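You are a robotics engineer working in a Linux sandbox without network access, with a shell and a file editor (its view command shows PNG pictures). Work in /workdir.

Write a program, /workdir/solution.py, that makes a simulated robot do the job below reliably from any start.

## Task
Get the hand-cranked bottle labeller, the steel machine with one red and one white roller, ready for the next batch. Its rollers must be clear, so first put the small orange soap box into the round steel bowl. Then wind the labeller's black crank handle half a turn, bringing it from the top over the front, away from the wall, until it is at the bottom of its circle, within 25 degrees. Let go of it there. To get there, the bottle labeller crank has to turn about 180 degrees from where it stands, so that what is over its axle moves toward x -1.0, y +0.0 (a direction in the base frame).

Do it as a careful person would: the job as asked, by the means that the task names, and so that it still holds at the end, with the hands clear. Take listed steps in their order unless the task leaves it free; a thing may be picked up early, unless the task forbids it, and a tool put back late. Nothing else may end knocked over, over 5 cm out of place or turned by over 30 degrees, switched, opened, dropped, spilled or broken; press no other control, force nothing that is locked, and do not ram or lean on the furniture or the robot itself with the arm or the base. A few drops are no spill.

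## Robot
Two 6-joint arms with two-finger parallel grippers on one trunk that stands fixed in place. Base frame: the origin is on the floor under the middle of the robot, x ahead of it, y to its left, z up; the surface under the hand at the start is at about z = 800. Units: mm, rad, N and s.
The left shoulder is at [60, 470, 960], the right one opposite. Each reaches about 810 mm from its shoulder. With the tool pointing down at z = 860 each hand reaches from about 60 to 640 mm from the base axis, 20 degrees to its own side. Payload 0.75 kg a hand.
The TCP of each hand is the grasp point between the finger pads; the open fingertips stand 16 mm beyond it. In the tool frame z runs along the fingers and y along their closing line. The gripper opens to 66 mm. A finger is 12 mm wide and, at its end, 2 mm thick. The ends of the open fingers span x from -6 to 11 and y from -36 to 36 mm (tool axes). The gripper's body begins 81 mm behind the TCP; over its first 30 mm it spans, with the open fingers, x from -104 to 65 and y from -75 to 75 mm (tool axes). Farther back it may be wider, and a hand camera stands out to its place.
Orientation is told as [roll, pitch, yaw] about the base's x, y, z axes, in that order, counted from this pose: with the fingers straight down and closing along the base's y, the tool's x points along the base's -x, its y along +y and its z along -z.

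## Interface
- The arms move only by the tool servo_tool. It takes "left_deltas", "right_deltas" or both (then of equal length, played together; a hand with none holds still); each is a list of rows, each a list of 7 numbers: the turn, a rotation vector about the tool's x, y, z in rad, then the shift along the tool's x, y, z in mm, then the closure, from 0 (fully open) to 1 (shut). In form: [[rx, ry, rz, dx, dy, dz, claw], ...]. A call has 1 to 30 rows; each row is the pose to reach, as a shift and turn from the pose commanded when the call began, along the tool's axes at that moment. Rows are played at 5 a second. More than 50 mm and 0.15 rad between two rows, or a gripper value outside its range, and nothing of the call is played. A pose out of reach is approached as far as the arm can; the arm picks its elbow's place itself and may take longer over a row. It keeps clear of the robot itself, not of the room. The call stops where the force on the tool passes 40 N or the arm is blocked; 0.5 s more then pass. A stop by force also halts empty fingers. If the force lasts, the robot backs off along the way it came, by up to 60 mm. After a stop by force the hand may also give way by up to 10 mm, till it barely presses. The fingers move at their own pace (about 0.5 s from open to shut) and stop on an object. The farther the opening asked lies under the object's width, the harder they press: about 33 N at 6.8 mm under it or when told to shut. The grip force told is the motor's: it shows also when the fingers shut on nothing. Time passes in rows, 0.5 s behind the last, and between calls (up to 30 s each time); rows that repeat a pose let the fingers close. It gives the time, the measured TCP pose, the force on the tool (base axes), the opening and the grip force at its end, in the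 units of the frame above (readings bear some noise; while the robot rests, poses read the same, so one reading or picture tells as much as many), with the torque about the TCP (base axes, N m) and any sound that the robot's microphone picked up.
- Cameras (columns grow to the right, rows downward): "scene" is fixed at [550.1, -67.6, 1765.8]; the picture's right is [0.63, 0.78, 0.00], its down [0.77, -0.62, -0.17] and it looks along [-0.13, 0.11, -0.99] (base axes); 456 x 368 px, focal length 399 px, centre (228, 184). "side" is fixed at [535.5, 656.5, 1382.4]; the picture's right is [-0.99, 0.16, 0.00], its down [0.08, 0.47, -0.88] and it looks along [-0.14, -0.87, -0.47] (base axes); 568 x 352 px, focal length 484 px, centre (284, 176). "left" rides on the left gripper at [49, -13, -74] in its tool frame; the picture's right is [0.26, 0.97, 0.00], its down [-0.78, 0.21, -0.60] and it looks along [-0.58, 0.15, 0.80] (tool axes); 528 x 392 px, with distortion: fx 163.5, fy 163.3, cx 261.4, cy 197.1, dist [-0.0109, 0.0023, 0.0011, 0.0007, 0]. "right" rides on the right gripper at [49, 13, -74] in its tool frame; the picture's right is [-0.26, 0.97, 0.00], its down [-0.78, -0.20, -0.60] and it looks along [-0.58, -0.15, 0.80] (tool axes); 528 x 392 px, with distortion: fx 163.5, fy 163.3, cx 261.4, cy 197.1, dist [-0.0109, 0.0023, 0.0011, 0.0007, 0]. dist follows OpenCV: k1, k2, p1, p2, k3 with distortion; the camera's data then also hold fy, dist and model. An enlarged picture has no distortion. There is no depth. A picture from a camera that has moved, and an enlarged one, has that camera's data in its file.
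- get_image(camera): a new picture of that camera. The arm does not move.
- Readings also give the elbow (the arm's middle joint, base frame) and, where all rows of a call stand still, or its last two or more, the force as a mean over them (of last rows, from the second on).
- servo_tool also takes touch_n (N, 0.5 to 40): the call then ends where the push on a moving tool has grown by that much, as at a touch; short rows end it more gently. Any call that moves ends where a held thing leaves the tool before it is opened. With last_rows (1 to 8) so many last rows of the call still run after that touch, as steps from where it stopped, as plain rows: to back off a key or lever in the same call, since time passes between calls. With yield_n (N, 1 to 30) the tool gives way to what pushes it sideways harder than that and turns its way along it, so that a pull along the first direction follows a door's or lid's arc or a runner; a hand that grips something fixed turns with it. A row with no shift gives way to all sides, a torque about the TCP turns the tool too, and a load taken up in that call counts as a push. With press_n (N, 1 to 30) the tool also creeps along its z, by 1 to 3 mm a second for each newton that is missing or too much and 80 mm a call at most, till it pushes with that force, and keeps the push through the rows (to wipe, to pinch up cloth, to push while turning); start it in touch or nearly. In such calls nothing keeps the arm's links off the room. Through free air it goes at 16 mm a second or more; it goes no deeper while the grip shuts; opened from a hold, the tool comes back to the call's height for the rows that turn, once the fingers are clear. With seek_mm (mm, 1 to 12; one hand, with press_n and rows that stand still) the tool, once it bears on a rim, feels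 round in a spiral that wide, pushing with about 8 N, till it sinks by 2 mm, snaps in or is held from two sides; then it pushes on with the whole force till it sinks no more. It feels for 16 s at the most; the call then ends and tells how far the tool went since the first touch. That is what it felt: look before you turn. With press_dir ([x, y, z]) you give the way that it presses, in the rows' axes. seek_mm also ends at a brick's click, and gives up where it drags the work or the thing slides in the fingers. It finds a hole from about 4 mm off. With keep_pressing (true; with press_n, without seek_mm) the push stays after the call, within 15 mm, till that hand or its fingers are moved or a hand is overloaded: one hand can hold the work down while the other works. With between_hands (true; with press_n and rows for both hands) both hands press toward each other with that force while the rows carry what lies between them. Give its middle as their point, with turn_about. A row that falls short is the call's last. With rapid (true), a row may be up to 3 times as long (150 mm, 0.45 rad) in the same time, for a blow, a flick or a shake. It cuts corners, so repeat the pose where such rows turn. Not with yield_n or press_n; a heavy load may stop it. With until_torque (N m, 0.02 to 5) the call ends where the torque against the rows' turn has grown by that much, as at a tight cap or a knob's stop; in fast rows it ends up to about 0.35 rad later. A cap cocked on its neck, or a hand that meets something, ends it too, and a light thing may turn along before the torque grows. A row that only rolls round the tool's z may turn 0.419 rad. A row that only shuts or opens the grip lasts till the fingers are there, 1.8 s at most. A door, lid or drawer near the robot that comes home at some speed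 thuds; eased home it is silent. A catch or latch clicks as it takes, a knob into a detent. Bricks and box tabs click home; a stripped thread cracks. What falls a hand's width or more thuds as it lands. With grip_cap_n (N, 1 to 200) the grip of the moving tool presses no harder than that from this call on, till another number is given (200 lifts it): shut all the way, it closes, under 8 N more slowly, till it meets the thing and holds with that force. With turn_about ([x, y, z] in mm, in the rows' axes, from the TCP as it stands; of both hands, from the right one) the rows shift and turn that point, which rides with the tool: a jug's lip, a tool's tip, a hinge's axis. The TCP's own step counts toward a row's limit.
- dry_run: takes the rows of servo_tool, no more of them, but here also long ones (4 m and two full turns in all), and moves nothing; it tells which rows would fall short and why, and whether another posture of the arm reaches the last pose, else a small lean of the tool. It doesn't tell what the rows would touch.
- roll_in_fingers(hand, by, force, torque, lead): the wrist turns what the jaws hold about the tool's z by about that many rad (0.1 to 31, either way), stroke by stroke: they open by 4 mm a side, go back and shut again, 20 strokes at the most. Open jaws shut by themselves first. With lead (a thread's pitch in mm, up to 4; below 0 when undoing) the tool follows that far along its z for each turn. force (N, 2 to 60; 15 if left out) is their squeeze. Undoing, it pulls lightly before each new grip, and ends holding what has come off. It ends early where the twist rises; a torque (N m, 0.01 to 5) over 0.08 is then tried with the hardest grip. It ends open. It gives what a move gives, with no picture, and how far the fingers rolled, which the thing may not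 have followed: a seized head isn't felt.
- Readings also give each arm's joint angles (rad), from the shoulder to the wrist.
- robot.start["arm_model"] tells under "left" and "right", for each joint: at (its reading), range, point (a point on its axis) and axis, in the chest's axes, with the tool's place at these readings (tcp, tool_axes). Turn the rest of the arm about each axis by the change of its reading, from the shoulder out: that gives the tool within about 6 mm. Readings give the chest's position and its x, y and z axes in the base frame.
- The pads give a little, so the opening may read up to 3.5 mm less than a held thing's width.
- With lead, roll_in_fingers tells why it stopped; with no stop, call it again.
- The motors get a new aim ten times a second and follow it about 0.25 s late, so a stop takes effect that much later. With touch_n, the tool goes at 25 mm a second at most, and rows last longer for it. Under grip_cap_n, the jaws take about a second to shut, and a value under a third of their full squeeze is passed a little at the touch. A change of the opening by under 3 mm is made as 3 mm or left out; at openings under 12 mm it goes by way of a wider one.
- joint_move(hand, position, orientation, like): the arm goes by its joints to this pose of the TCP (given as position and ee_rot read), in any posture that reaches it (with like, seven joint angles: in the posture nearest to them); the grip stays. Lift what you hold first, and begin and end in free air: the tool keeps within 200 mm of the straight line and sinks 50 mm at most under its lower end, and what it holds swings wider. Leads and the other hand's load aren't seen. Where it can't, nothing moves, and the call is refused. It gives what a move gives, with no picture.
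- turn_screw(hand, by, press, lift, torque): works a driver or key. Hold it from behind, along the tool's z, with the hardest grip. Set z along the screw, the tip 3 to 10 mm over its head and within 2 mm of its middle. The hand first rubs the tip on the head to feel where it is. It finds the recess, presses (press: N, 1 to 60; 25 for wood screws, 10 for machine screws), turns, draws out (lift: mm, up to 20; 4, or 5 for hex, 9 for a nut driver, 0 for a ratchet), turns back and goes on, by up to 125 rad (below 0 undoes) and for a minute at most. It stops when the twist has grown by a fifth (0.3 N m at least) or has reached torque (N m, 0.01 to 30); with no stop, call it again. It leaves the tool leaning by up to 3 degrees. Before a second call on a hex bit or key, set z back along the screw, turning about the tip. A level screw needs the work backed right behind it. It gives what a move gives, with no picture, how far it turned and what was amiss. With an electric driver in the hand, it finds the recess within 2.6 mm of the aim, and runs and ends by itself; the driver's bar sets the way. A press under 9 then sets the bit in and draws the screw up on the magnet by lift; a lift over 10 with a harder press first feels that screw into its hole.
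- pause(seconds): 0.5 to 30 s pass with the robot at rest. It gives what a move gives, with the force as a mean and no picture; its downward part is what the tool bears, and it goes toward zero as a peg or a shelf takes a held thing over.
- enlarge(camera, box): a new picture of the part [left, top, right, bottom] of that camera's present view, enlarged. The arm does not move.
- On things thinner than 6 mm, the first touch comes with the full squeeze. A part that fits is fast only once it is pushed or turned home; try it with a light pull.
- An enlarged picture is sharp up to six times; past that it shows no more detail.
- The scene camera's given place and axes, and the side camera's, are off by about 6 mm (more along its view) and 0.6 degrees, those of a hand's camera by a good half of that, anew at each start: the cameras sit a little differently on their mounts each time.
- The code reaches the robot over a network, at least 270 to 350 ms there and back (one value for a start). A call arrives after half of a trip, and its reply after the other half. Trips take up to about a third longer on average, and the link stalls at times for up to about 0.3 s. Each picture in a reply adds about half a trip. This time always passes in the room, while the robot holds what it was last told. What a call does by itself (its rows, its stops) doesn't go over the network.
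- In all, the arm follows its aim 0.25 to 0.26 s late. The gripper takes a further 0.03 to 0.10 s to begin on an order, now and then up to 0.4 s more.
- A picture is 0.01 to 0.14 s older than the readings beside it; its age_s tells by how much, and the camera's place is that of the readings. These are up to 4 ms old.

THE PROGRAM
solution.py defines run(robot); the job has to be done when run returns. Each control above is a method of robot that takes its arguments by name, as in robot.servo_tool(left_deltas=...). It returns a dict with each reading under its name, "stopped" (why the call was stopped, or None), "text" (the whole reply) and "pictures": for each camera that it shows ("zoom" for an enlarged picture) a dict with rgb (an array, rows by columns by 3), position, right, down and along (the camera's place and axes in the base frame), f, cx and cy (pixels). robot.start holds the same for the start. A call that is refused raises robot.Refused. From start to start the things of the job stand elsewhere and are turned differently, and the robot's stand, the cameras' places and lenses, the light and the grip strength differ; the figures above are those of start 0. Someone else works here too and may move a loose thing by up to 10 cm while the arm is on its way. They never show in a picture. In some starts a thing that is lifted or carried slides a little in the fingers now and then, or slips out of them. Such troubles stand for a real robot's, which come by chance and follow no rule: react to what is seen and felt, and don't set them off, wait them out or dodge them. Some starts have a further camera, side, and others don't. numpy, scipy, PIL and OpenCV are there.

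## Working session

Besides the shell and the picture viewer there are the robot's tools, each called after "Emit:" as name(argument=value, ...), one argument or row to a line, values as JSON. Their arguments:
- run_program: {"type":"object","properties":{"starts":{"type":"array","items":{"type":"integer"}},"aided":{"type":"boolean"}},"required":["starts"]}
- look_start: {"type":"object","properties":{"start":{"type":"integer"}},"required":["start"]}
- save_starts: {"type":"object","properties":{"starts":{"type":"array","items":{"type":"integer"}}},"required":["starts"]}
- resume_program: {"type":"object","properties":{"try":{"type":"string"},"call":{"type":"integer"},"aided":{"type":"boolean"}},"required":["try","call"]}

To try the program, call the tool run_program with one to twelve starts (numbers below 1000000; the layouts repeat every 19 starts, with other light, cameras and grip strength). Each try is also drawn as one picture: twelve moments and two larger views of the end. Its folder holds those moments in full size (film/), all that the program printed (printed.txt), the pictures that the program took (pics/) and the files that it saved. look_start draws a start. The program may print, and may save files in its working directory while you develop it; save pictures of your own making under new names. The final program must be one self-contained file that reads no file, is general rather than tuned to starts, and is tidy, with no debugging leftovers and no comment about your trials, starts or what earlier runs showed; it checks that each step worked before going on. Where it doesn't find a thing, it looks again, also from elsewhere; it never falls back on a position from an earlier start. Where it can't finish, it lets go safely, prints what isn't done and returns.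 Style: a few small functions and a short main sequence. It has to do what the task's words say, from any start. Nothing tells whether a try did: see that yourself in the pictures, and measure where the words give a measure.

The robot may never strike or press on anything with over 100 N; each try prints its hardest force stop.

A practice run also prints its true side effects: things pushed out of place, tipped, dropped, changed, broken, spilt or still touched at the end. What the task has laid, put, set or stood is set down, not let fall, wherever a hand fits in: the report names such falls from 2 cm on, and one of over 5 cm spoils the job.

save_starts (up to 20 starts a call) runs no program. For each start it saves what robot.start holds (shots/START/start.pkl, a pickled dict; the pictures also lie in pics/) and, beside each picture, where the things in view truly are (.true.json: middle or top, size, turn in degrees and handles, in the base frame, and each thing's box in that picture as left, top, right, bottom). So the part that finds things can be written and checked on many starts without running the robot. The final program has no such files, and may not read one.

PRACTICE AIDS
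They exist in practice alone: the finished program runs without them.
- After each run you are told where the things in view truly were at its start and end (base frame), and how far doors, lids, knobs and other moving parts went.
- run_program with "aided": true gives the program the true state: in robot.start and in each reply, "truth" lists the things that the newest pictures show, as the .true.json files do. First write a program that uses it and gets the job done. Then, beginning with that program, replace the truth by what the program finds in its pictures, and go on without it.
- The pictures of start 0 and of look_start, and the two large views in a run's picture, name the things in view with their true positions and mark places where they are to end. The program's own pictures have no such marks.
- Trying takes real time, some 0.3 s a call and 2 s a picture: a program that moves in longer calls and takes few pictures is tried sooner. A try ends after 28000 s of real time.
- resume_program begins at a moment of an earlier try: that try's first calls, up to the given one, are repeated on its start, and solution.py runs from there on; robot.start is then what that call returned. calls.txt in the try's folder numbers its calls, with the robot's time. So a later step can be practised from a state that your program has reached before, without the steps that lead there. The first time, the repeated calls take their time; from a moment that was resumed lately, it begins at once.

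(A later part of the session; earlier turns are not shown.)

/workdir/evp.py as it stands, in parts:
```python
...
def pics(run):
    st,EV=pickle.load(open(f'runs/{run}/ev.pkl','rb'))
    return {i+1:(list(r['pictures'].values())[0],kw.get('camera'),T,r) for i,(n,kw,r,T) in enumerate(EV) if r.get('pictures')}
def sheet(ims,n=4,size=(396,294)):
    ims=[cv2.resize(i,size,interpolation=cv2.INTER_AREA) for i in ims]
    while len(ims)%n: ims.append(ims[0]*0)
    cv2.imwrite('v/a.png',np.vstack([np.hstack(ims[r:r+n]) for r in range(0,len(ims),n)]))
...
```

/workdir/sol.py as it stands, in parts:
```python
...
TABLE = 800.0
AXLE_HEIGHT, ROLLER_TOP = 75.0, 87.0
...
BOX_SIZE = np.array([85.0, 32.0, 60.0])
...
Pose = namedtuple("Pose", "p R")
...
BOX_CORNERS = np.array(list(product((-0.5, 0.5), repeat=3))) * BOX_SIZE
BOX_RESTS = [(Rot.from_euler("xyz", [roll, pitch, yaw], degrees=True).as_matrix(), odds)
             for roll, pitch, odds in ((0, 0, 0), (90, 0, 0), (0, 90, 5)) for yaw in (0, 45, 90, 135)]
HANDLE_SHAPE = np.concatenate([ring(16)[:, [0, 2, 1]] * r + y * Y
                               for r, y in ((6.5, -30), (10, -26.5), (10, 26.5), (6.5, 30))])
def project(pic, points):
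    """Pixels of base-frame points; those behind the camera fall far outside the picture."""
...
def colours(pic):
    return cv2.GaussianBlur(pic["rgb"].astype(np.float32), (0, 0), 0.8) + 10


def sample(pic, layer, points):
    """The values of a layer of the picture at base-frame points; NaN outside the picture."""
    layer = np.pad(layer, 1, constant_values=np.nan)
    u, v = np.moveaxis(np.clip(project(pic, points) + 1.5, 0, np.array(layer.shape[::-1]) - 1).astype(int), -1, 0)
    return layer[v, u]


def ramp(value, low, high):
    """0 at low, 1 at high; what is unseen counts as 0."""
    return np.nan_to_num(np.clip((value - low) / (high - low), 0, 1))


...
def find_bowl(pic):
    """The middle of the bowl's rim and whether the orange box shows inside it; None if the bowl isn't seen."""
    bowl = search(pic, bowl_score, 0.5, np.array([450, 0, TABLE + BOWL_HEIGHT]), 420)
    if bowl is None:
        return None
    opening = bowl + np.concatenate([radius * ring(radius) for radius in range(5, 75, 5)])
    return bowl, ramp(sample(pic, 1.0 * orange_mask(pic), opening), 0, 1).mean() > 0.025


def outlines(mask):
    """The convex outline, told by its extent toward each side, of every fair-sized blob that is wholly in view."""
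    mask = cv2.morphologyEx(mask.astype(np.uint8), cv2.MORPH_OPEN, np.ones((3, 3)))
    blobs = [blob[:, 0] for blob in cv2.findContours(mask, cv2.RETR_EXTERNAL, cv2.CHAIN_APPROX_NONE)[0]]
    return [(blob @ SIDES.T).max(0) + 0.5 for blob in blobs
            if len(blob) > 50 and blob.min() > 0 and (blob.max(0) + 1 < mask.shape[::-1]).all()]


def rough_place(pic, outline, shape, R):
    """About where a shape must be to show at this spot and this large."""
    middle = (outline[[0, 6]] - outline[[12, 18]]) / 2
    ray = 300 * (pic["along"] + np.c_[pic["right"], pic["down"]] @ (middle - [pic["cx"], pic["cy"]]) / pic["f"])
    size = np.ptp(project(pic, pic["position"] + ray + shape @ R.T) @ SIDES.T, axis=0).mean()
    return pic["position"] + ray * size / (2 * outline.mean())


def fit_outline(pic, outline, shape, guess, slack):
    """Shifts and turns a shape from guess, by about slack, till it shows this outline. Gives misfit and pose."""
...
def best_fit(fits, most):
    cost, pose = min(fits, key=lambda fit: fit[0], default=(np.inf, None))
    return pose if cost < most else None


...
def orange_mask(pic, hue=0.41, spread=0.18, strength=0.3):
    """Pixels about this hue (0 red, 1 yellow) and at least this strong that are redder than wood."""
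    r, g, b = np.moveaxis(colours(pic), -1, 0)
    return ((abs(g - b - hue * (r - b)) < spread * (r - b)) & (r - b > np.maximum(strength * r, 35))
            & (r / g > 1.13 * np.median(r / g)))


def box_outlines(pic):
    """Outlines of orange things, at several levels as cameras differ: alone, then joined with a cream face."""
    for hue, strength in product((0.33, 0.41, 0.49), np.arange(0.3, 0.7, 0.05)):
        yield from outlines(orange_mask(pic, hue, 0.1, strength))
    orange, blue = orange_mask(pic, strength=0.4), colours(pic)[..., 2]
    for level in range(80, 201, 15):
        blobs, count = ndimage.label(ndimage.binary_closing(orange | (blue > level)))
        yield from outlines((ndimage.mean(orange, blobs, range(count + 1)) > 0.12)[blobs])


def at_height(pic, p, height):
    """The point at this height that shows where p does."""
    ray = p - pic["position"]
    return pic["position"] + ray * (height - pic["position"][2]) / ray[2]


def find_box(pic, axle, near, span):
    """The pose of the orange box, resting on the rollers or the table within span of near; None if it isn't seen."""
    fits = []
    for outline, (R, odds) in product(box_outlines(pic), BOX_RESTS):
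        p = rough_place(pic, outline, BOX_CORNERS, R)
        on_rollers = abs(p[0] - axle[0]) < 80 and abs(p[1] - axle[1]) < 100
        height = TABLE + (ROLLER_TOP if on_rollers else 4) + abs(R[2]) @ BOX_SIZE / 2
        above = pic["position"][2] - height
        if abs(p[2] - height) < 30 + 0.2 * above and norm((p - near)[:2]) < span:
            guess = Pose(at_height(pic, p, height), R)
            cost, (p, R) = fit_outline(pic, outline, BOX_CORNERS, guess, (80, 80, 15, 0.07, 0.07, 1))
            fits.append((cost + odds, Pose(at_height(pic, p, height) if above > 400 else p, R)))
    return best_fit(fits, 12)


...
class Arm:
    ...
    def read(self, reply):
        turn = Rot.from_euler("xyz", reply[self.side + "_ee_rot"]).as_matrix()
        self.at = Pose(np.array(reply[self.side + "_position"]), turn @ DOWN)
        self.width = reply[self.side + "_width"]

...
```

```bash
cd /workdir && for r in runs/014_*; do echo == $r; cat $r/printed.txt | head -5; grep "^#" $r/log.txt | tail -n +7 | cut -c1-100 | head -12; done; cat t15.py; cat t12.py | head -40
```

```text
== runs/014_start1
k 0.3779754884634859 box [530, -104, 842] 88.0 90 crank 0.0
Not done: put the soap box into the bowl; wind the crank to the bottom. Reason: the soap box lies out of reach.
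# 26 search [506.   4. 875.] box [530, -104, 842] 88.0 90 crank 0.0
# 27 find_box None box [530, -104, 842] 88.0 90 crank 0.0
# 30 find_box None box [530, -104, 842] 88.0 90 crank 0.0
# 33 find_box None box [530, -104, 842] 88.0 90 crank 0.0
# 36 find_box [ 756. -109.  820.] box [530, -104, 842] 88.0 90 crank 0.0
== runs/014_start12
k 0.9961740939927883 box [348, -216, 834] 19.0 98 crank -0.0
Not done: put the soap box into the bowl; wind the crank to the bottom. Reason: the soap box was not found.
# 25 search [414. -28. 875.] box [348, -216, 834] 19.0 98 crank -0.0
# 26 find_box None box [348, -216, 834] 19.0 98 crank -0.0
# 29 find_box None box [348, -216, 834] 19.0 98 crank -0.0
# 32 find_box None box [348, -216, 834] 19.0 98 crank -0.0
# 35 find_box None box [348, -216, 834] 19.0 98 crank -0.0
# 38 find_box None box [348, -216, 834] 19.0 98 crank -0.0
# 41 find_box None box [348, -216, 834] 19.0 98 crank -0.0
== runs/014_start13
k 0.899869594308089 box [395, -195, 816] -40.0 90 crank -0.0
Not done: put the soap box into the bowl; wind the crank to the bottom. Reason: the soap box was not found.
# 25 search [483. -33. 875.] box [395, -195, 816] -40.0 90 crank -0.0
# 26 find_box None box [395, -195, 816] -40.0 90 crank -0.0
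# 29 find_box None box [395, -195, 816] -40.0 90 crank -0.0
# 32 find_box None box [395, -195, 816] -40.0 90 crank -0.0
# 35 find_box None box [395, -195, 816] -40.0 90 crank -0.0
# 38 find_box None box [395, -195, 816] -40.0 90 crank -0.0
# 41 find_box [ 379. -176.  856.] box [395, -195, 816] -40.0 90 crank -0.0
# 43 find_box [ 399. -181.  814.] box [395, -195, 816] -40.0 90 crank -0.0
# 46 find_box [ 389. -189.  805.] box [395, -195, 816] -40.0 90 crank -0.0
# 48 find_box None box [395, -195, 816] -40.0 90 crank -0.0
# 50 find_box None box [395, -195, 816] -40.0 90 crank -0.0
# 52 find_box None box [395, -195, 816] -40.0 90 crank -0.0
== runs/014_start17
k 0.7990138929480999 box [459, -109, 830] -145.0 0 crank -0.0
Done: the soap box is in the bowl and the crank handle is at the bottom.
# 25 search [390.   6. 875.] box [459, -109, 830] -145.0 0 crank -0.0
# 26 find_box [ 464. -108.  834.] box [459, -109, 830] -145.0 0 crank -0.0
# 28 find_box [ 457. -112.  828.] box [459, -109, 830] -145.0 0 crank -0.0
# 30 find_box [ 460. -114.  828.] box [459, -109, 830] -145.0 0 crank -0.0
# 38 pick_box  box [452, -118, 830] -145.0 0 crank -0.0
# 39 set_in_bowl None box [452, -118, 830] -145.0 0 crank -0.0
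# 44 search [362.   0. 875.] box [452, -118, 830] -145.0 0 crank -0.0
# 45 find_box [ 453. -116.  834.] box [452, -118, 830] -145.0 0 crank -0.0
# 47 find_box [ 450. -121.  827.] box [452, -118, 830] -145.0 0 crank -0.0
# 49 find_box [ 452. -122.  828.] box [452, -118, 830] -145.0 0 crank -0.0
# 56 pick_box  box [442, -127, 961] -146.0 3 crank -0.0
# 58 search [352.   0. 881.] box [407, -63, 1053] -120.0 2 crank -0.0
== runs/014_start3
k 0.9215057712814614 box [551, -188, 816] -178.0 90 crank -0.0
Done: the soap box is in the bowl and the crank handle is at the bottom.
# 24 search [502.   6. 875.] box [551, -188, 816] -178.0 90 crank -0.0
# 25 find_box [ 544. -190.  820.] box [551, -188, 816] -178.0 90 crank -0.0
# 27 find_box [ 550. -183.  822.] box [551, -188, 816] -178.0 90 crank -0.0
# 29 find_box [ 549. -184.  821.] box [551, -188, 816] -178.0 90 crank -0.0
# 36 pick_box  box [539, -194, 961] -179.0 89 crank -0.0
# 38 search [512.   6. 904.] box [509, -108, 1032] -131.0 91 crank -0.0
# 40 search [504.  18. 892.] box [500, -17, 1004] -131.0 90 crank -0.0
# 46 let_go None box [503, 10, 825] -127.0 90 crank -0.0
# 46 set_in_bowl None box [503, 10, 825] -127.0 90 crank -0.0
# 50 search [502.   6. 875.] box [503, 10, 825] -127.0 90 crank -0.0
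== runs/014_start5
k 0.6382023971929702 box [496, -74, 830] -153.0 0 crank -0.0
Done: the soap box is in the bowl and the crank handle is at the bottom.
# 25 search [420.  14. 875.] box [496, -74, 830] -153.0 0 crank -0.0
# 26 find_box [501. -92. 834.] box [496, -74, 830] -153.0 0 crank -0.0
# 28 find_box [494. -67. 831.] box [496, -74, 830] -153.0 0 crank -0.0
# 30 find_box [493. -68. 830.] box [496, -74, 830] -153.0 0 crank -0.0
# 37 pick_box  box [479, -89, 948] -152.0 2 crank -0.0
# 39 search [420.  26. 882.] box [444, -95, 1023] -127.0 2 crank -0.0
# 41 search [411.  38. 870.] box [393, -25, 974] -127.0 4 crank -0.0
# 48 let_go None box [410, 24, 839] -128.0 0 crank -0.0
# 48 set_in_bowl None box [410, 24, 839] -128.0 0 crank -0.0
# 53 search [418.  14. 875.] box [410, 24, 839] -128.0 0 crank -0.0
import sys,glob,pickle,os,re,time,json; from sol import *; from evp import pics
import sol
from multiprocessing import Pool
import t12
np.set_printoptions(precision=0,suppress=True,linewidth=170)
def more():
    for run in [f'01{r}_start{s}' for r in (1,2) for s in (0,1,5,8,11,13)]+['013_start1']:
        P=pics(run);seen=[]
        logged={int(m[1]) for l in open(f'runs/{run}/log.txt') if (m:=re.match(r'# (\d+) find_box',l))}
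        for k in P:
            pic,cam,T,_=P[k]
            if 'picked soap box' not in T or 'bottle labeller crank' not in T: continue
            b=np.array(T['picked soap box']['centre']);axle=np.array(T['bottle labeller crank']['centre'])*[1,1,0]+[0,-29,875]
            if b[2]>900 or pic['f']>900: continue
            if cam=='scene':
                if any(norm(b-o)<3 for o in seen): continue
                seen.append(b)
            elif k not in logged and run!='013_start1': continue
            elif run=='012_start13' and k>70: continue
            yield f"{run} {k} {cam} t{T['picked soap box']['tilt']}",pic,axle,b
def one(c):
    name,pic,axle,ref=c; t=time.time(); got=[]
    sol.best_fit=lambda fits,most:got.extend(fits)
    find_box(pic,axle,axle,450)
    T=[(c,p.p-ref,np.argmax(abs(p.R[2]))) for c,p in got if norm((p.p-ref)[:2])<35];F=[(c,p.p-ref,np.argmax(abs(p.R[2]))) for c,p in got if norm((p.p-ref)[:2])>=35]
    b=lambda L:min(L,key=lambda x:x[0]) if L else (99,np.zeros(3),0)
    return name,b(T),b(F),time.time()-t
if __name__=='__main__':
    f=lambda m:f'{m[0]:5.1f} {m[1]} up{m[2]}'
    with Pool(2) as p:
        res=list(p.imap(one,t12.cases()))
        for kind in ('scene','hand'):
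            R=[r for r in res if ('scene' in r[0])==(kind=='scene')]
            print(kind,len(R),'true cost',np.percentile([r[1][0] for r in R],[0,50,90,100]),'false',np.percentile([r[2][0] for r in R],[0,10,50]),'time',np.mean([r[3] for r in R]))
            print(' err mean',np.mean([r[1][1] for r in R],0),'sd',np.std([r[1][1] for r in R],0))
        for r in res:
            if r[1][0]>8 or r[2][0]<r[1][0]+5 or r[1][2]!=2 or abs(r[1][1][:2]).max()>15: print(f'{r[0]:28s} T {f(r[1]):30s} F {f(r[2]):30s}')
        print()
        for r in p.imap(one,more()): print(f'{r[0]:28s} T {f(r[1]):30s} F {f(r[2]):30s}')
import sys,glob,pickle,os,re,time,json; from sol import *; from evp import pics
from multiprocessing import Pool
np.set_printoptions(precision=0,suppress=True,linewidth=170)
def cases():
    for d in sorted(glob.glob('runs/0*/log.txt')):
        run=d.split('/')[1]
        if not '009'<=run<'011': continue
        P=pics(run); axle=None; last=None
        for l in open(d):
            m=re.match(r'# (\d+) search \[(.*?)\]',l)
            if m and axle is None: axle=np.array(m[2].split(),float)
            m=re.match(r'# (\d+) find_box \[(.*?)\]',l)
            if not m: continue
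            k=int(m[1]);p=np.array(m[2].split(),float);pic=P[k][0]
            if p[0]>900: p=np.array([700,-77,920.])
            yield f'{run} {k} {P[k][1]}',pic,axle,p
    for s in range(39):
        st=pickle.load(open(f'shots/{s}/start.pkl','rb'))
        pic=st['pictures']['scene']; axle=find_labeller(pic)
        yield f'shot {s} scene',pic,axle,axle+[-20,0,42]
def orange_outlines2(pic):
    r, g, b = np.moveaxis(colours(pic), -1, 0)
    hue = (g - b) / np.maximum(r - b, 1)
    found=[]
    for h,level in product((0.33,0.41,0.49),np.arange(0.3, 0.7, 0.05)):
        found+=[(h,level,o) for o in outlines((abs(hue-h)<0.1) & (r - b > np.maximum(35,level * r)))]
    return found
def one(c):
    name,pic,axle,ref=c; t=time.time(); T=[];F=[]
    for (h,lv,outline),(R,odds) in product(orange_outlines2(pic),BOX_RESTS):
        p = rough_place(pic, outline, BOX_CORNERS, R)
        on_rollers = abs(p[0] - axle[0]) < 80 and abs(p[1] - axle[1]) < 100
        height = TABLE + (ROLLER_TOP if on_rollers else 4) + abs(R[2]) @ BOX_SIZE / 2
        ray = p - pic["position"]
        if abs(p[2] - height) < 30 + 0.2 * abs(ray[2]) and norm(p[:2] - axle[:2]) < 450:
            guess = Pose(pic["position"] + ray * (height - pic["position"][2]) / ray[2], R)
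            cost, pose = fit_outline(pic, outline, BOX_CORNERS, guess, (80, 80, 15, 0.07, 0.07, 1))
            (T if norm(pose.p-ref)<45 else F).append((cost+odds,h,lv,pose.p-ref,np.argmax(abs(pose.R[2]))))
    f=lambda L:(lambda m:f'{m[0]:5.1f} h{m[1]} l{m[2]:.2f} {m[3]} up{m[4]}')(min(L,key=lambda x:x[0])) if L else '-'
    return f'{name:26s} T {f(T):42s} F {f(F):42s} {time.time()-t:.1f}s'
```

```bash
cd /workdir && cat > t19.py <<'E'
import sys; from sol import *; from evp import *
ims=[]
for a in sys.argv[1:]:
    run,sel=a.split(':');P=pics(run)
    for k in map(int,sel.split(',')):
        pic,cam,T,_=P[k];b=np.array(T['picked soap box']['centre'],float)
        u,v=project(pic,b);d=(b-pic['position'])@pic['along'];h=int(110*pic['f']/d)
        im=cv2.getRectSubPix(np.ascontiguousarray(pic['rgb']),(2*h,2*h),(float(u),float(v)))
        im=cv2.resize(im,(260,260),interpolation=cv2.INTER_CUBIC)
        ims.append(bgr({'rgb':im},f'{run[4:]} {k} {cam}'))
sheet(ims,5,(260,260))
E
python t19.py 014_start1:27,30,33,36 014_start12:26,32,35,38,41 014_start13:26,32,35,41,43,46,48,50 014_start3:25,27,29
```

```text
Traceback (most recent call last):
  File "/workdir/t19.py", line 6, in <module>
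    pic,cam,T,_=P[k];b=np.array(T['picked soap box']['centre'],float)
                ~^^^
KeyError: 33
```

View /workdir/v/a.png

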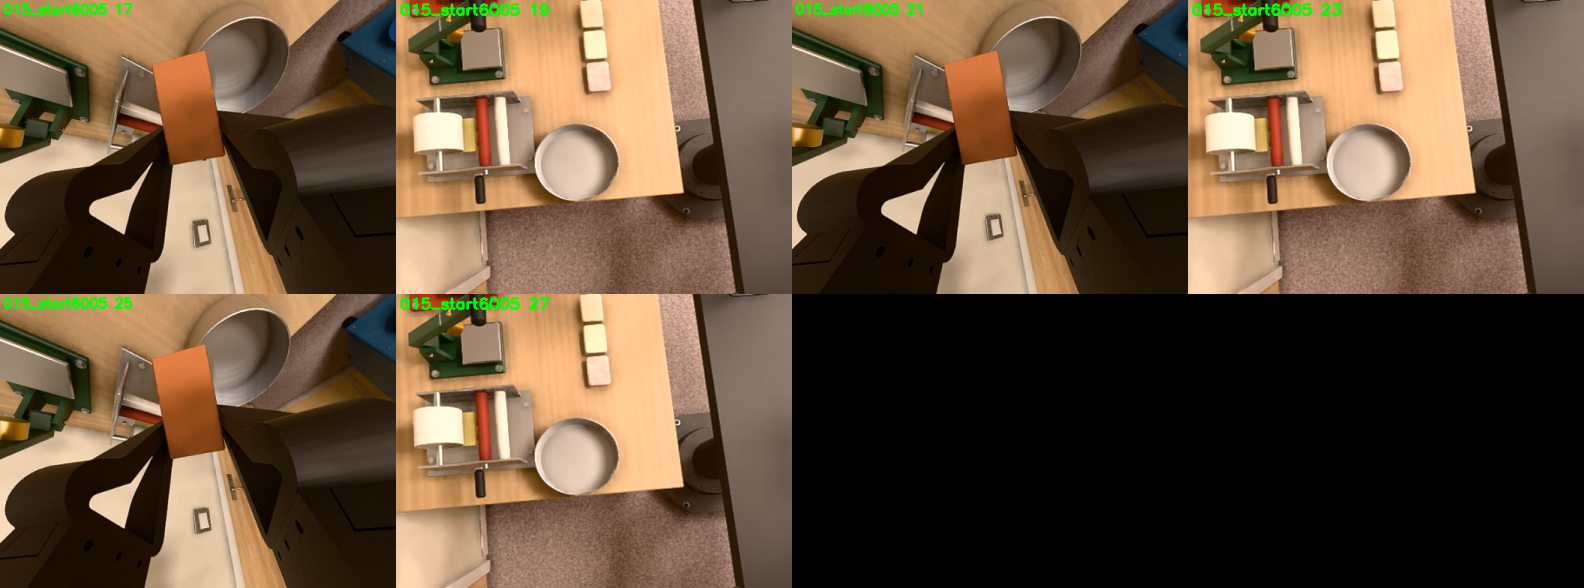

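```bash
cd /workdir && sed -i 's/        pic,cam,T,_=P\[k\];/        k=max(j for j in P if j<=k);pic,cam,T,_=P[k];/' t19.py && python t19.py 014_start1:27,30,33,36 014_start12:26,32,35,38,41 014_start13:26,32,35,41,43,46,48,50 014_start3:25,27,29
```

```text
(no output)
```

View /workdir/v/a.png

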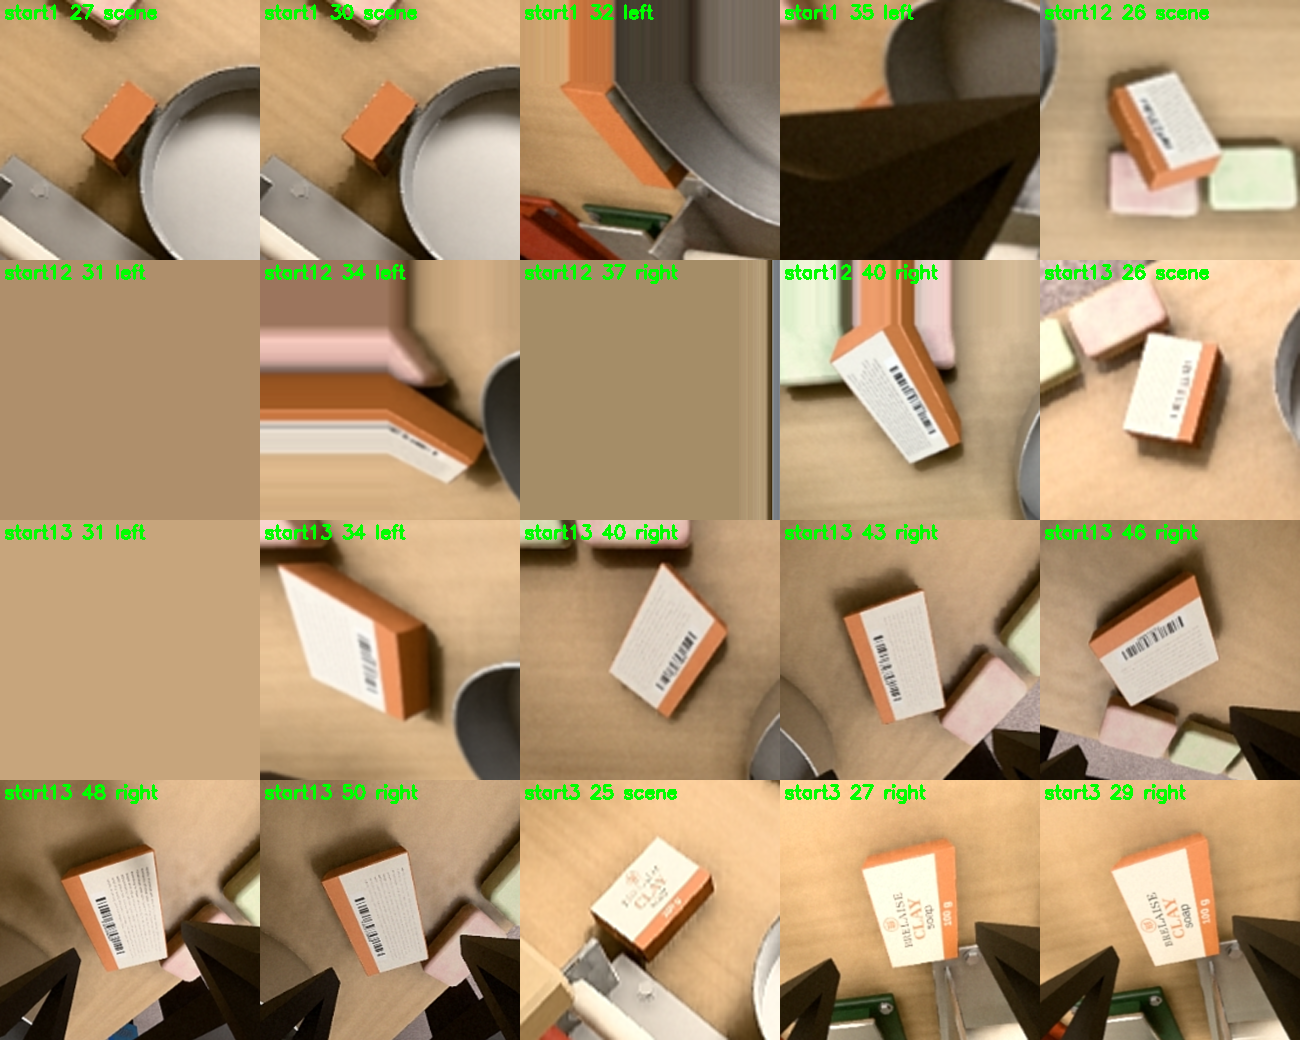

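```bash
cd /workdir && cat > t20.py <<'E'
import sys,glob,pickle,os,re,time; from sol import *; from evp import pics
import sol
from multiprocessing import Pool
np.set_printoptions(precision=0,suppress=True,linewidth=170)
def more():
    for d in sorted(glob.glob('runs/01[1-4]_*/log.txt')+glob.glob('runs/01[89]_*/log.txt')+glob.glob('runs/02[01]_*/log.txt')):
        run=d.split('/')[1];P=pics(run);seen=[];nh=0
        logged={max(j for j in P if j<=int(m[1])) for l in open(d) if (m:=re.match(r'# (\d+) find_box',l))}
        for k in P:
            pic,cam,T,_=P[k]
            if 'picked soap box' not in T or 'bottle labeller crank' not in T: continue
            t=T['picked soap box'];b=np.array(t['centre']);axle=np.array(T['bottle labeller crank']['centre'])*[1,1,0]+[0,-29,875]
            if b[2]>900 or pic['f']>900: continue
            if cam=='scene':
                if any(norm(b-o)<3 for o in seen): continue
                if norm((b-np.array(T['steel wash bowl']['centre']))[:2])<70: continue
                seen.append(b)
            else:
                if k not in logged: continue
                uv=project(pic,b.astype(float))
                if not(50<uv[0]<478 and 40<uv[1]<300) or norm(b-pic['position'])>330: continue
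                nh+=1
                if nh>5: continue
            yield f"{run} {k} {cam} z{b[2]:.0f} t{t['tilt']}",pic,axle,b
def one(c):
    name,pic,axle,ref=c; t=time.time(); got=[]
    sol.best_fit=lambda fits,most:got.extend(fits)
    find_box(pic,axle,*((axle+[-110,30,0],330) if 'scene' in name else (ref,130)))
    T=[(c,p.p-ref,np.argmax(abs(p.R[2]))) for c,p in got if norm((p.p-ref)[:2])<35];F=[(c,p.p-ref,np.argmax(abs(p.R[2]))) for c,p in got if norm((p.p-ref)[:2])>=35]
    b=lambda L:min(L,key=lambda x:x[0]) if L else (99,np.zeros(3),0)
    return name,b(T),b(F),time.time()-t
if __name__=='__main__':
    f=lambda m:f'{m[0]:5.1f} {m[1]} up{m[2]}'
    with Pool(2) as p:
        R=list(p.imap(one,more()))
    print(len(R),'found',sum(r[1][0]<min(12,r[2][0]) for r in R),'time',np.mean([r[3] for r in R]))
    for r in R:
        if r[1][0]>float(sys.argv[1]) or r[2][0]<r[1][0]+4: print(f'{r[0]:36s} T {f(r[1]):30s} F {f(r[2]):30s}')
E
time python t20.py 0
```

```text
49 found 41 time 1.8114170200970707
011_start0 21 scene z830 t0          T   3.9 [ 5. -4.  4.] up2        F  16.7 [-29. -95.  16.] up0    
011_start1 21 scene z830 t0          T   6.3 [ 3. -8.  4.] up2        F  15.1 [ -86. -100.   16.] up0 
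011_start11 21 scene z830 t0         T   5.5 [ 6. -1.  4.] up2        F  20.1 [  63. -181.    4.] up2 
011_start13 23 scene z842 t90        T   8.1 [ 1.  2. -8.] up2        F  13.4 [-89.  35.   5.] up0    
011_start5 22 scene z830 t0          T   3.7 [  4. -16.   4.] up2     F  99.0 [0. 0. 0.] up0          
011_start8 20 scene z834 t30         T   6.7 [-1.  6.  0.] up2        F  12.7 [ -13. -110.   12.] up0 
012_start0 21 scene z830 t0          T   2.6 [ 3. -8.  4.] up2        F  19.3 [-40. -88.  16.] up0    
012_start0 29 right z830 t0          T   1.1 [ 7.  8. -3.] up2        F  99.0 [0. 0. 0.] up0          
012_start0 31 right z830 t0          T   0.8 [7. 6. 1.] up2           F  99.0 [0. 0. 0.] up0          
012_start1 21 scene z830 t0          T   8.9 [ 3. -9.  4.] up2        F  18.0 [-98. -96.  16.] up0    
012_start1 29 right z830 t0          T   1.6 [ 5.  4. -6.] up2        F  99.0 [0. 0. 0.] up0          
012_start1 31 right z830 t0          T   0.8 [0. 5. 4.] up2           F  17.9 [116.   8.  63.] up1    
012_start1 45 scene z816 t90         T  22.1 [-5.  8. 18.] up2        F  13.0 [-81.   6.  30.] up0    
012_start11 21 scene z830 t0         T   1.9 [3. 1. 4.] up2           F  21.5 [  96. -195.    4.] up2 
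012_start11 29 left z830 t0          T   1.4 [-4. -6. -3.] up2        F  99.0 [0. 0. 0.] up0          
012_start11 31 left z830 t0          T   1.3 [-3. -4. -3.] up2        F  99.0 [0. 0. 0.] up0          
012_start13 21 scene z842 t90        T   9.1 [4. 5. 4.] up0           F  19.1 [-110.   23.    4.] up0 
012_start13 29 right z842 t90        T   6.7 [2. 8. 6.] up0           F  36.0 [ 22.  28. -38.] up1    
012_start13 31 right z842 t90        T   6.3 [4. 9. 0.] up0           F  22.9 [ 42.  34. -46.] up0    
012_start13 33 right z842 t90        T   6.2 [1. 7. 4.] up0           F  12.8 [ 61.  58. -79.] up1    
012_start13 45 scene z842 t90        T   9.8 [3. 5. 4.] up0           F  22.6 [-102.   33.    4.] up0 
012_start13 49 right z842 t90        T   6.6 [3. 8. 3.] up0           F  36.4 [ 25.  28. -42.] up1    
012_start13 51 right z842 t90        T   6.2 [1. 7. 4.] up0           F  18.9 [ 47.  35. -49.] up0    
012_start5 21 scene z821 t87         T   3.1 [  2. -16.  -1.] up1     F  99.0 [0. 0. 0.] up0          
012_start8 19 scene z830 t0          T   3.4 [ 7. -4.  4.] up2        F  31.9 [ 41. 161.   4.] up2    
012_start8 27 right z830 t0          T   1.6 [11.  4. -7.] up2        F  99.0 [0. 0. 0.] up0          
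012_start8 29 right z830 t0          T   1.6 [ 6.  6. -3.] up2        F  99.0 [0. 0. 0.] up0          
013_start1 2 scene z816 t90          T  18.9 [-7.  8. 18.] up2        F  12.9 [-82.   6.  30.] up0    
014_start1 23 scene z842 t90         T  12.8 [ 3. -5.  4.] up0        F  14.7 [-80. -96.   5.] up0    
014_start12 22 scene z834 t98        T  22.8 [-12.  12. -14.] up1     F  96.9 [-7. 37. 12.] up0       
014_start12 40 right z834 t98        T  35.9 [-9. 12. 97.] up2        F 156.6 [ -2. -43. -12.] up1    
014_start13 22 scene z816 t90        T  31.3 [23.  9. 18.] up2        F  36.4 [180. 117.  30.] up0    
014_start13 40 right z816 t90        T   8.0 [-16.  19.  40.] up0     F  24.0 [-31.  21.  81.] up2    
014_start13 43 right z816 t90        T   7.6 [ 4. 14. -2.] up1        F  41.7 [ 18.  52. -63.] up2    
014_start13 46 right z816 t90        T   8.0 [ -6.   6. -11.] up2     F 102.3 [22. 29.  8.] up0       
014_start13 48 right z816 t90        T  18.9 [1. 6. 6.] up1           F  99.0 [0. 0. 0.] up0          
014_start13 50 right z816 t90        T  25.9 [ 11. -12.  30.] up0     F  99.0 [0. 0. 0.] up0          
014_start17 22 scene z830 t0         T   6.6 [5. 0. 4.] up2           F  50.6 [ 255. -338.  -10.] up1 
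014_start17 28 right z830 t0         T   0.9 [-2. -3. -2.] up2        F  99.0 [0. 0. 0.] up0          
014_start17 30 right z830 t0         T   0.9 [ 1. -5. -2.] up2        F  39.1 [-33. -41.  52.] up2    
014_start17 44 scene z830 t0         T   3.6 [2. 1. 4.] up2           F  27.1 [ 260. -189.  -10.] up1 
014_start17 47 right z830 t0         T   1.0 [-2. -3. -3.] up2        F  46.7 [-86. -12. -72.] up2    
014_start17 49 right z830 t0         T   1.0 [-0. -4. -2.] up2        F  33.7 [-32. -40.  49.] up2    
014_start3 21 scene z816 t90         T  11.7 [-6. -2.  4.] up1        F  21.3 [-181.   21.   30.] up0 
014_start3 27 right z816 t90         T   0.8 [-1.  5.  6.] up1        F  99.0 [0. 0. 0.] up0          
014_start3 29 right z816 t90         T   0.5 [-2.  4.  5.] up1        F  99.0 [0. 0. 0.] up0          
014_start5 22 scene z830 t0          T   4.4 [  5. -18.   4.] up2     F  99.0 [0. 0. 0.] up0          
014_start5 28 right z830 t0          T   1.3 [-2.  7.  1.] up2        F  35.5 [88. 49. 78.] up1       
014_start5 30 right z830 t0          T   0.5 [-3.  6.  0.] up2        F  38.2 [-32. -19.  53.] up2    
real	0m45.134s
user	1m27.635s
sys	0m1.140s
```

```bash
cd /workdir && cp sol.py sol_v3.py && python - <<'E'
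s=open('sol.py').read()
old=s[s.index("    orange, blue = orange_mask(pic, strength=0.4)"):s.index("def at_height")]
new='''    r, g, b = np.moveaxis(colours(pic), -1, 0)
    orange = orange_mask(pic, strength=0.4)
    for level, pinkness in product(range(80, 246, 15), (0.94, 2)):
        cream = (b > level) & (r / g < pinkness * np.median(r / g))
        blobs, count = ndimage.label(ndimage.binary_closing(orange | cream))
        yield from outlines((ndimage.mean(orange, blobs, range(count + 1)) > 0.12)[blobs])


'''
open('sol.py','w').write(s.replace(old,new))
E
time python t20.py 7
```

```text
49 found 42 time 3.352542580390463
011_start13 23 scene z842 t90        T   8.1 [ 1.  2. -8.] up2        F  13.4 [-89.  35.   5.] up0    
012_start1 21 scene z830 t0          T   8.9 [ 3. -9.  4.] up2        F  18.0 [-98. -96.  16.] up0    
012_start1 45 scene z816 t90         T  17.0 [-9.  2.  4.] up1        F  13.0 [-81.   6.  30.] up0    
012_start13 21 scene z842 t90        T   9.1 [4. 5. 4.] up0           F  19.1 [-110.   23.    4.] up0 
012_start13 45 scene z842 t90        T   9.8 [3. 5. 4.] up0           F  22.6 [-102.   33.    4.] up0 
013_start1 2 scene z816 t90          T  17.1 [-9.  3.  4.] up1        F  12.9 [-82.   6.  30.] up0    
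014_start1 23 scene z842 t90         T  12.8 [ 3. -5.  4.] up0        F  14.7 [-80. -96.   5.] up0    
014_start12 22 scene z834 t98        T  13.4 [ 0. 10.  0.] up2        F  96.9 [-7. 37. 12.] up0       
014_start12 40 right z834 t98        T  26.6 [ 7. -4. -6.] up2        F 156.6 [ -2. -43. -12.] up1    
014_start13 22 scene z816 t90        T  10.5 [10.  6. 18.] up2        F  34.1 [177. 132.  18.] up2    
014_start13 40 right z816 t90        T   8.0 [-16.  19.  40.] up0     F  24.0 [-31.  21.  81.] up2    
014_start13 43 right z816 t90        T   7.6 [ 4. 14. -2.] up1        F  41.7 [ 18.  52. -63.] up2    
014_start13 46 right z816 t90        T   8.0 [ -6.   6. -11.] up2     F 102.3 [22. 29.  8.] up0       
014_start13 48 right z816 t90        T  18.9 [1. 6. 6.] up1           F  19.2 [ -1. -40.  52.] up2    
014_start13 50 right z816 t90        T  25.9 [ 11. -12.  30.] up0     F  99.0 [0. 0. 0.] up0          
014_start3 21 scene z816 t90         T  11.7 [-6. -2.  4.] up1        F  21.3 [-181.   21.   30.] up0 
real	1m23.500s
user	2m43.001s
sys	0m0.872s
```

```bash
cd /workdir && cat > t21.py <<'E'
import sys; from sol import *; from evp import *
ims=[]
for a in sys.argv[1:]:
    run,sel=a.split(':');P=pics(run)
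    for k in map(int,sel.split(',')):
        k=max(j for j in P if j<=k);pic,cam,T,_=P[k];b=np.array(T['picked soap box']['centre'],float)
        u,v=project(pic,b);d=(b-pic['position'])@pic['along'];h=int(90*pic['f']/d)
        r,g,bl=np.moveaxis(colours(pic),-1,0);o=orange_mask(pic,strength=0.4)
        crop=lambda im,i=cv2.INTER_NEAREST:cv2.resize(cv2.getRectSubPix(np.ascontiguousarray(im),(2*h+1,2*h+1),(float(int(u)),float(int(v)))),(200,200),interpolation=i)
        ims.append(bgr({'rgb':crop(pic['rgb'],cv2.INTER_CUBIC)},f'{run[4:]} {k}'))
        for lv in (110,155,185,215):
            c=(bl>lv)&(r/g<0.94*np.median(r/g));cl=ndimage.binary_closing(o|c)
            ims.append(crop((np.dstack([c*255,c*255+(cl&~c&~o)*128,o*255])).astype(np.uint8)))
sheet(ims,5,(200,200))
E
python t21.py 014_start13:22,46,48,50 014_start12:22 012_start1:45
```

```text
(no output)
```

View /workdir/v/a.png

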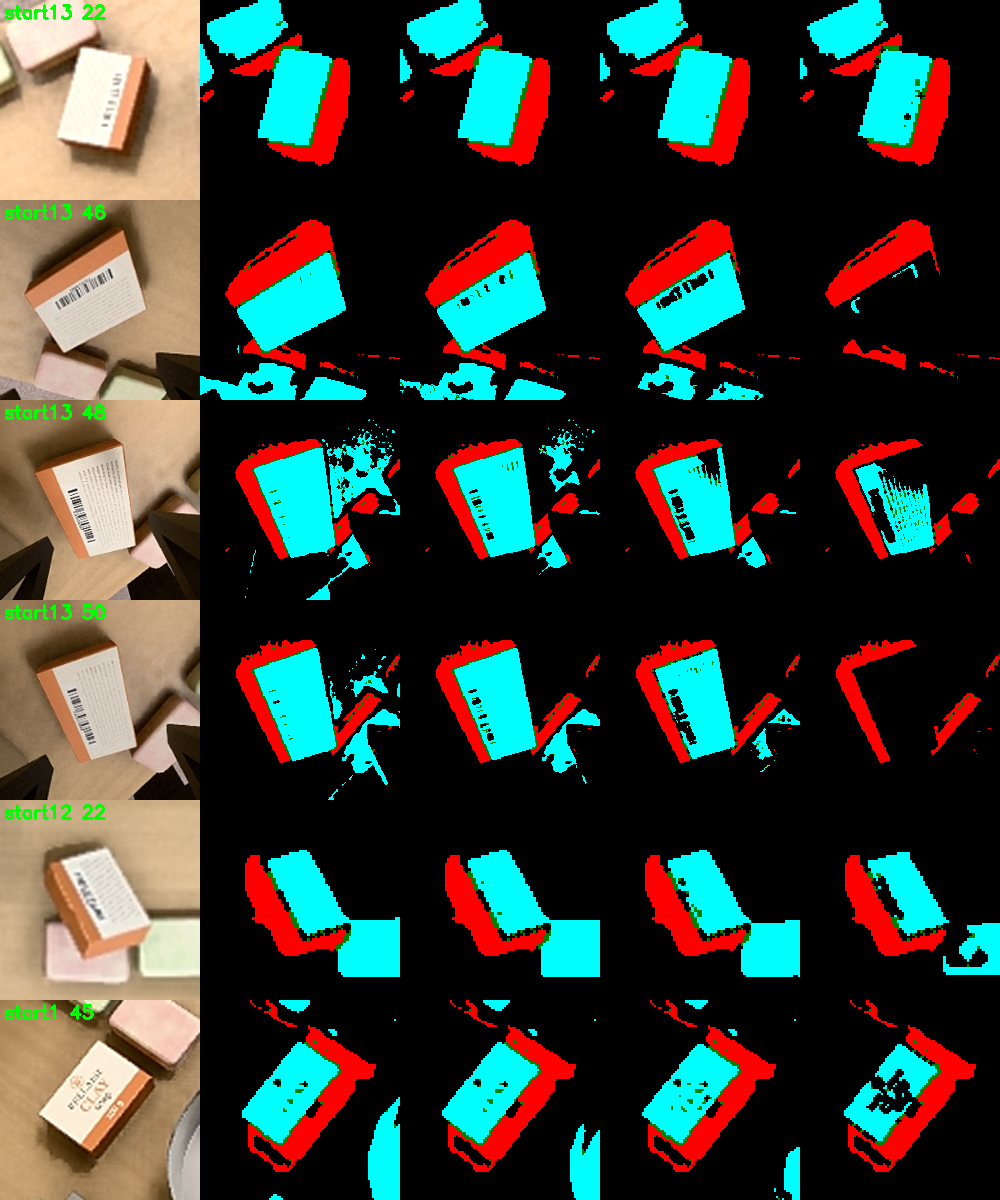

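```bash
cd /workdir && cp sol_v3.py sol.py && python - <<'E'
s=open('sol.py').read()
old=s[s.index("def box_outlines"):s.index("def at_height")]
new='''def orange_share(pic, points):
    return ramp(sample(pic, 1.0 * orange_mask(pic), points), 0, 1).mean()


def box_guesses(pic):
    """Outlines, at several levels as cameras differ, each with the part of the box it may be and how that rests."""
    r, g, b = np.moveaxis(colours(pic), -1, 0)
    orange, wholes, faces = orange_mask(pic, strength=0.4), [], []
    for hue, strength in product((0.33, 0.41, 0.49), np.arange(0.3, 0.7, 0.05)):
        wholes += outlines(orange_mask(pic, hue, 0.1, strength))
    for level in range(80, 231, 15):
        blobs, count = ndimage.label(ndimage.binary_closing(orange | (b > level)))
        wholes += outlines((ndimage.mean(orange, blobs, range(count + 1)) > 0.12)[blobs])
        faces += outlines((b > level) & (r / g < 0.96 * np.median(r / g)))
    return [*product(wholes, [BOX_CORNERS], BOX_RESTS), *product(faces, [CREAM_FACE], FACE_UP_RESTS)]


'''
s=s.replace(old,new)
old=s[s.index("    for outline, (R, odds) in product(box_outlines"):s.index("    return best_fit(fits, 12)")]
new='''    for outline, shape, (R, odds) in box_guesses(pic):
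        p = rough_place(pic, outline, shape, R)
        on_rollers = abs(p[0] - axle[0]) < 80 and abs(p[1] - axle[1]) < 100
        height = TABLE + (ROLLER_TOP if on_rollers else 4) + abs(R[2]) @ BOX_SIZE / 2
        above = pic["position"][2] - height
        if abs(p[2] - height) < 30 + 0.2 * above and norm((p - near)[:2]) < span:
            guess = Pose(at_height(pic, p, height), R)
            cost, (p, R) = fit_outline(pic, outline, shape, guess, (80, 80, 15, 0.07, 0.07, 1))
            if shape is BOX_CORNERS or cost < 12 and orange_share(pic, p + ORANGE_BAND @ R.T) > 0.7:
                fits.append((cost + odds, Pose(at_height(pic, p, height) if above > 400 else p, R)))
'''
s=s.replace(old,new)
s=s.replace('''HANDLE_SHAPE = np''','''CREAM_FACE = np.array(list(product((-42.5, 42.5), [16], (-18, 30))))
ORANGE_BAND = np.array([(x, 16, -24) for x in range(-35, 36, 5)])
FACE_UP_RESTS = [(Rot.from_euler("xz", [90, yaw], degrees=True).as_matrix(), 0) for yaw in range(0, 360, 60)]
HANDLE_SHAPE = np''')
s=s.replace("ramp(sample(pic, 1.0 * orange_mask(pic), opening), 0, 1).mean() > 0.025","orange_share(pic, opening) > 0.025")
open('sol.py','w').write(s)
E
time python t20.py 99; python t20.py 0 | grep "t9\|t8"
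```

```text
49 found 48 time 2.4171698774610246
014_start1 23 scene z842 t90         T  12.8 [ 3. -5.  4.] up0        F  14.7 [-80. -96.   5.] up0    
011_start13 23 scene z842 t90        T   8.1 [ 1.  2. -8.] up2        F  13.4 [-89.  35.   5.] up0    
011_start8 20 scene z834 t30         T   6.7 [-1.  6.  0.] up2        F  12.7 [ -13. -110.   12.] up0 
012_start1 45 scene z816 t90         T   2.5 [ 1. -1.  4.] up1        F  13.0 [-81.   6.  30.] up0    
012_start13 21 scene z842 t90        T   9.1 [4. 5. 4.] up0           F  19.1 [-110.   23.    4.] up0 
012_start13 29 right z842 t90        T   6.7 [2. 8. 6.] up0           F  36.0 [ 22.  28. -38.] up1    
012_start13 31 right z842 t90        T   6.3 [4. 9. 0.] up0           F  22.9 [ 42.  34. -46.] up0    
012_start13 33 right z842 t90        T   6.2 [1. 7. 4.] up0           F  12.8 [ 61.  58. -79.] up1    
012_start13 45 scene z842 t90        T   9.8 [3. 5. 4.] up0           F  22.6 [-102.   33.    4.] up0 
012_start13 49 right z842 t90        T   6.6 [3. 8. 3.] up0           F  36.4 [ 25.  28. -42.] up1    
012_start13 51 right z842 t90        T   6.2 [1. 7. 4.] up0           F  18.9 [ 47.  35. -49.] up0    
012_start5 21 scene z821 t87         T   3.1 [  2. -16.  -1.] up1     F  99.0 [0. 0. 0.] up0          
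012_start8 19 scene z830 t0          T   3.4 [ 7. -4.  4.] up2        F  31.9 [ 41. 161.   4.] up2    
012_start8 27 right z830 t0          T   1.6 [11.  4. -7.] up2        F  99.0 [0. 0. 0.] up0          
012_start8 29 right z830 t0          T   1.6 [ 6.  6. -3.] up2        F  99.0 [0. 0. 0.] up0          
013_start1 2 scene z816 t90          T   2.5 [ 1. -1.  4.] up1        F  12.9 [-82.   6.  30.] up0    
014_start1 23 scene z842 t90         T  12.8 [ 3. -5.  4.] up0        F  14.7 [-80. -96.   5.] up0    
014_start12 22 scene z834 t98        T  10.5 [  3.   1. -14.] up1     F  96.9 [-7. 37. 12.] up0       
014_start12 40 right z834 t98        T   6.4 [  6. -10. -21.] up1     F 156.6 [ -2. -43. -12.] up1    
014_start13 22 scene z816 t90        T   2.0 [4. 3. 4.] up1           F  34.1 [177. 132.  18.] up2    
014_start13 40 right z816 t90        T   1.9 [  1.  13. -14.] up1     F  24.0 [-31.  21.  81.] up2    
014_start13 43 right z816 t90        T   1.5 [ 0. 14. -6.] up1        F  41.7 [ 18.  52. -63.] up2    
014_start13 46 right z816 t90        T   1.7 [-3. 11. -5.] up1        F 102.3 [22. 29.  8.] up0       
014_start13 48 right z816 t90        T   0.4 [ 0.  9. -2.] up1        F  99.0 [0. 0. 0.] up0          
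014_start13 50 right z816 t90        T   0.8 [ 1. 10. -2.] up1        F  99.0 [0. 0. 0.] up0          
014_start3 21 scene z816 t90         T   3.7 [-9. -3.  4.] up1        F  21.3 [-181.   21.   30.] up0 
014_start3 27 right z816 t90         T   0.5 [1. 5. 3.] up1           F  99.0 [0. 0. 0.] up0          
014_start3 29 right z816 t90         T   0.5 [-2.  4.  5.] up1        F  99.0 [0. 0. 0.] up0          
real	0m59.814s
user	1m57.190s
sys	0m1.111s
```

```bash
cd /workdir && cat > t22.py <<'E'
import sys; from sol import *; from evp import *
ims=[]
for a in sys.argv[1:]:
    run,k,dx,dy=a.split(':');P=pics(run);k=int(k)
    pic,cam,T,_=P[k];b=np.array(T['picked soap box']['centre'],float)+[int(dx),int(dy),0]
    u,v=project(pic,b);d=(b-pic['position'])@pic['along'];h=int(90*pic['f']/d)
    crop=lambda im,i=cv2.INTER_NEAREST:cv2.resize(cv2.getRectSubPix(np.ascontiguousarray(im),(2*h+1,2*h+1),(float(int(u)),float(int(v)))),(200,200),interpolation=i)
    ims.append(bgr({'rgb':crop(pic['rgb'],cv2.INTER_CUBIC)},f'{run[4:]} {k}'))
    ims.append(crop((np.dstack([orange_mask(pic,strength=s) for s in (.5,.4,.3)])*255).astype(np.uint8)))
sheet(ims,6,(200,200))
E
python t22.py 014_start1:23:-80:-96 014_start1:23:0:0 012_start1:45:-81:6 011_start13:23:-89:35 011_start8:20:-13:-110 012_start13:21:0:0
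```

```text
(no output)
```

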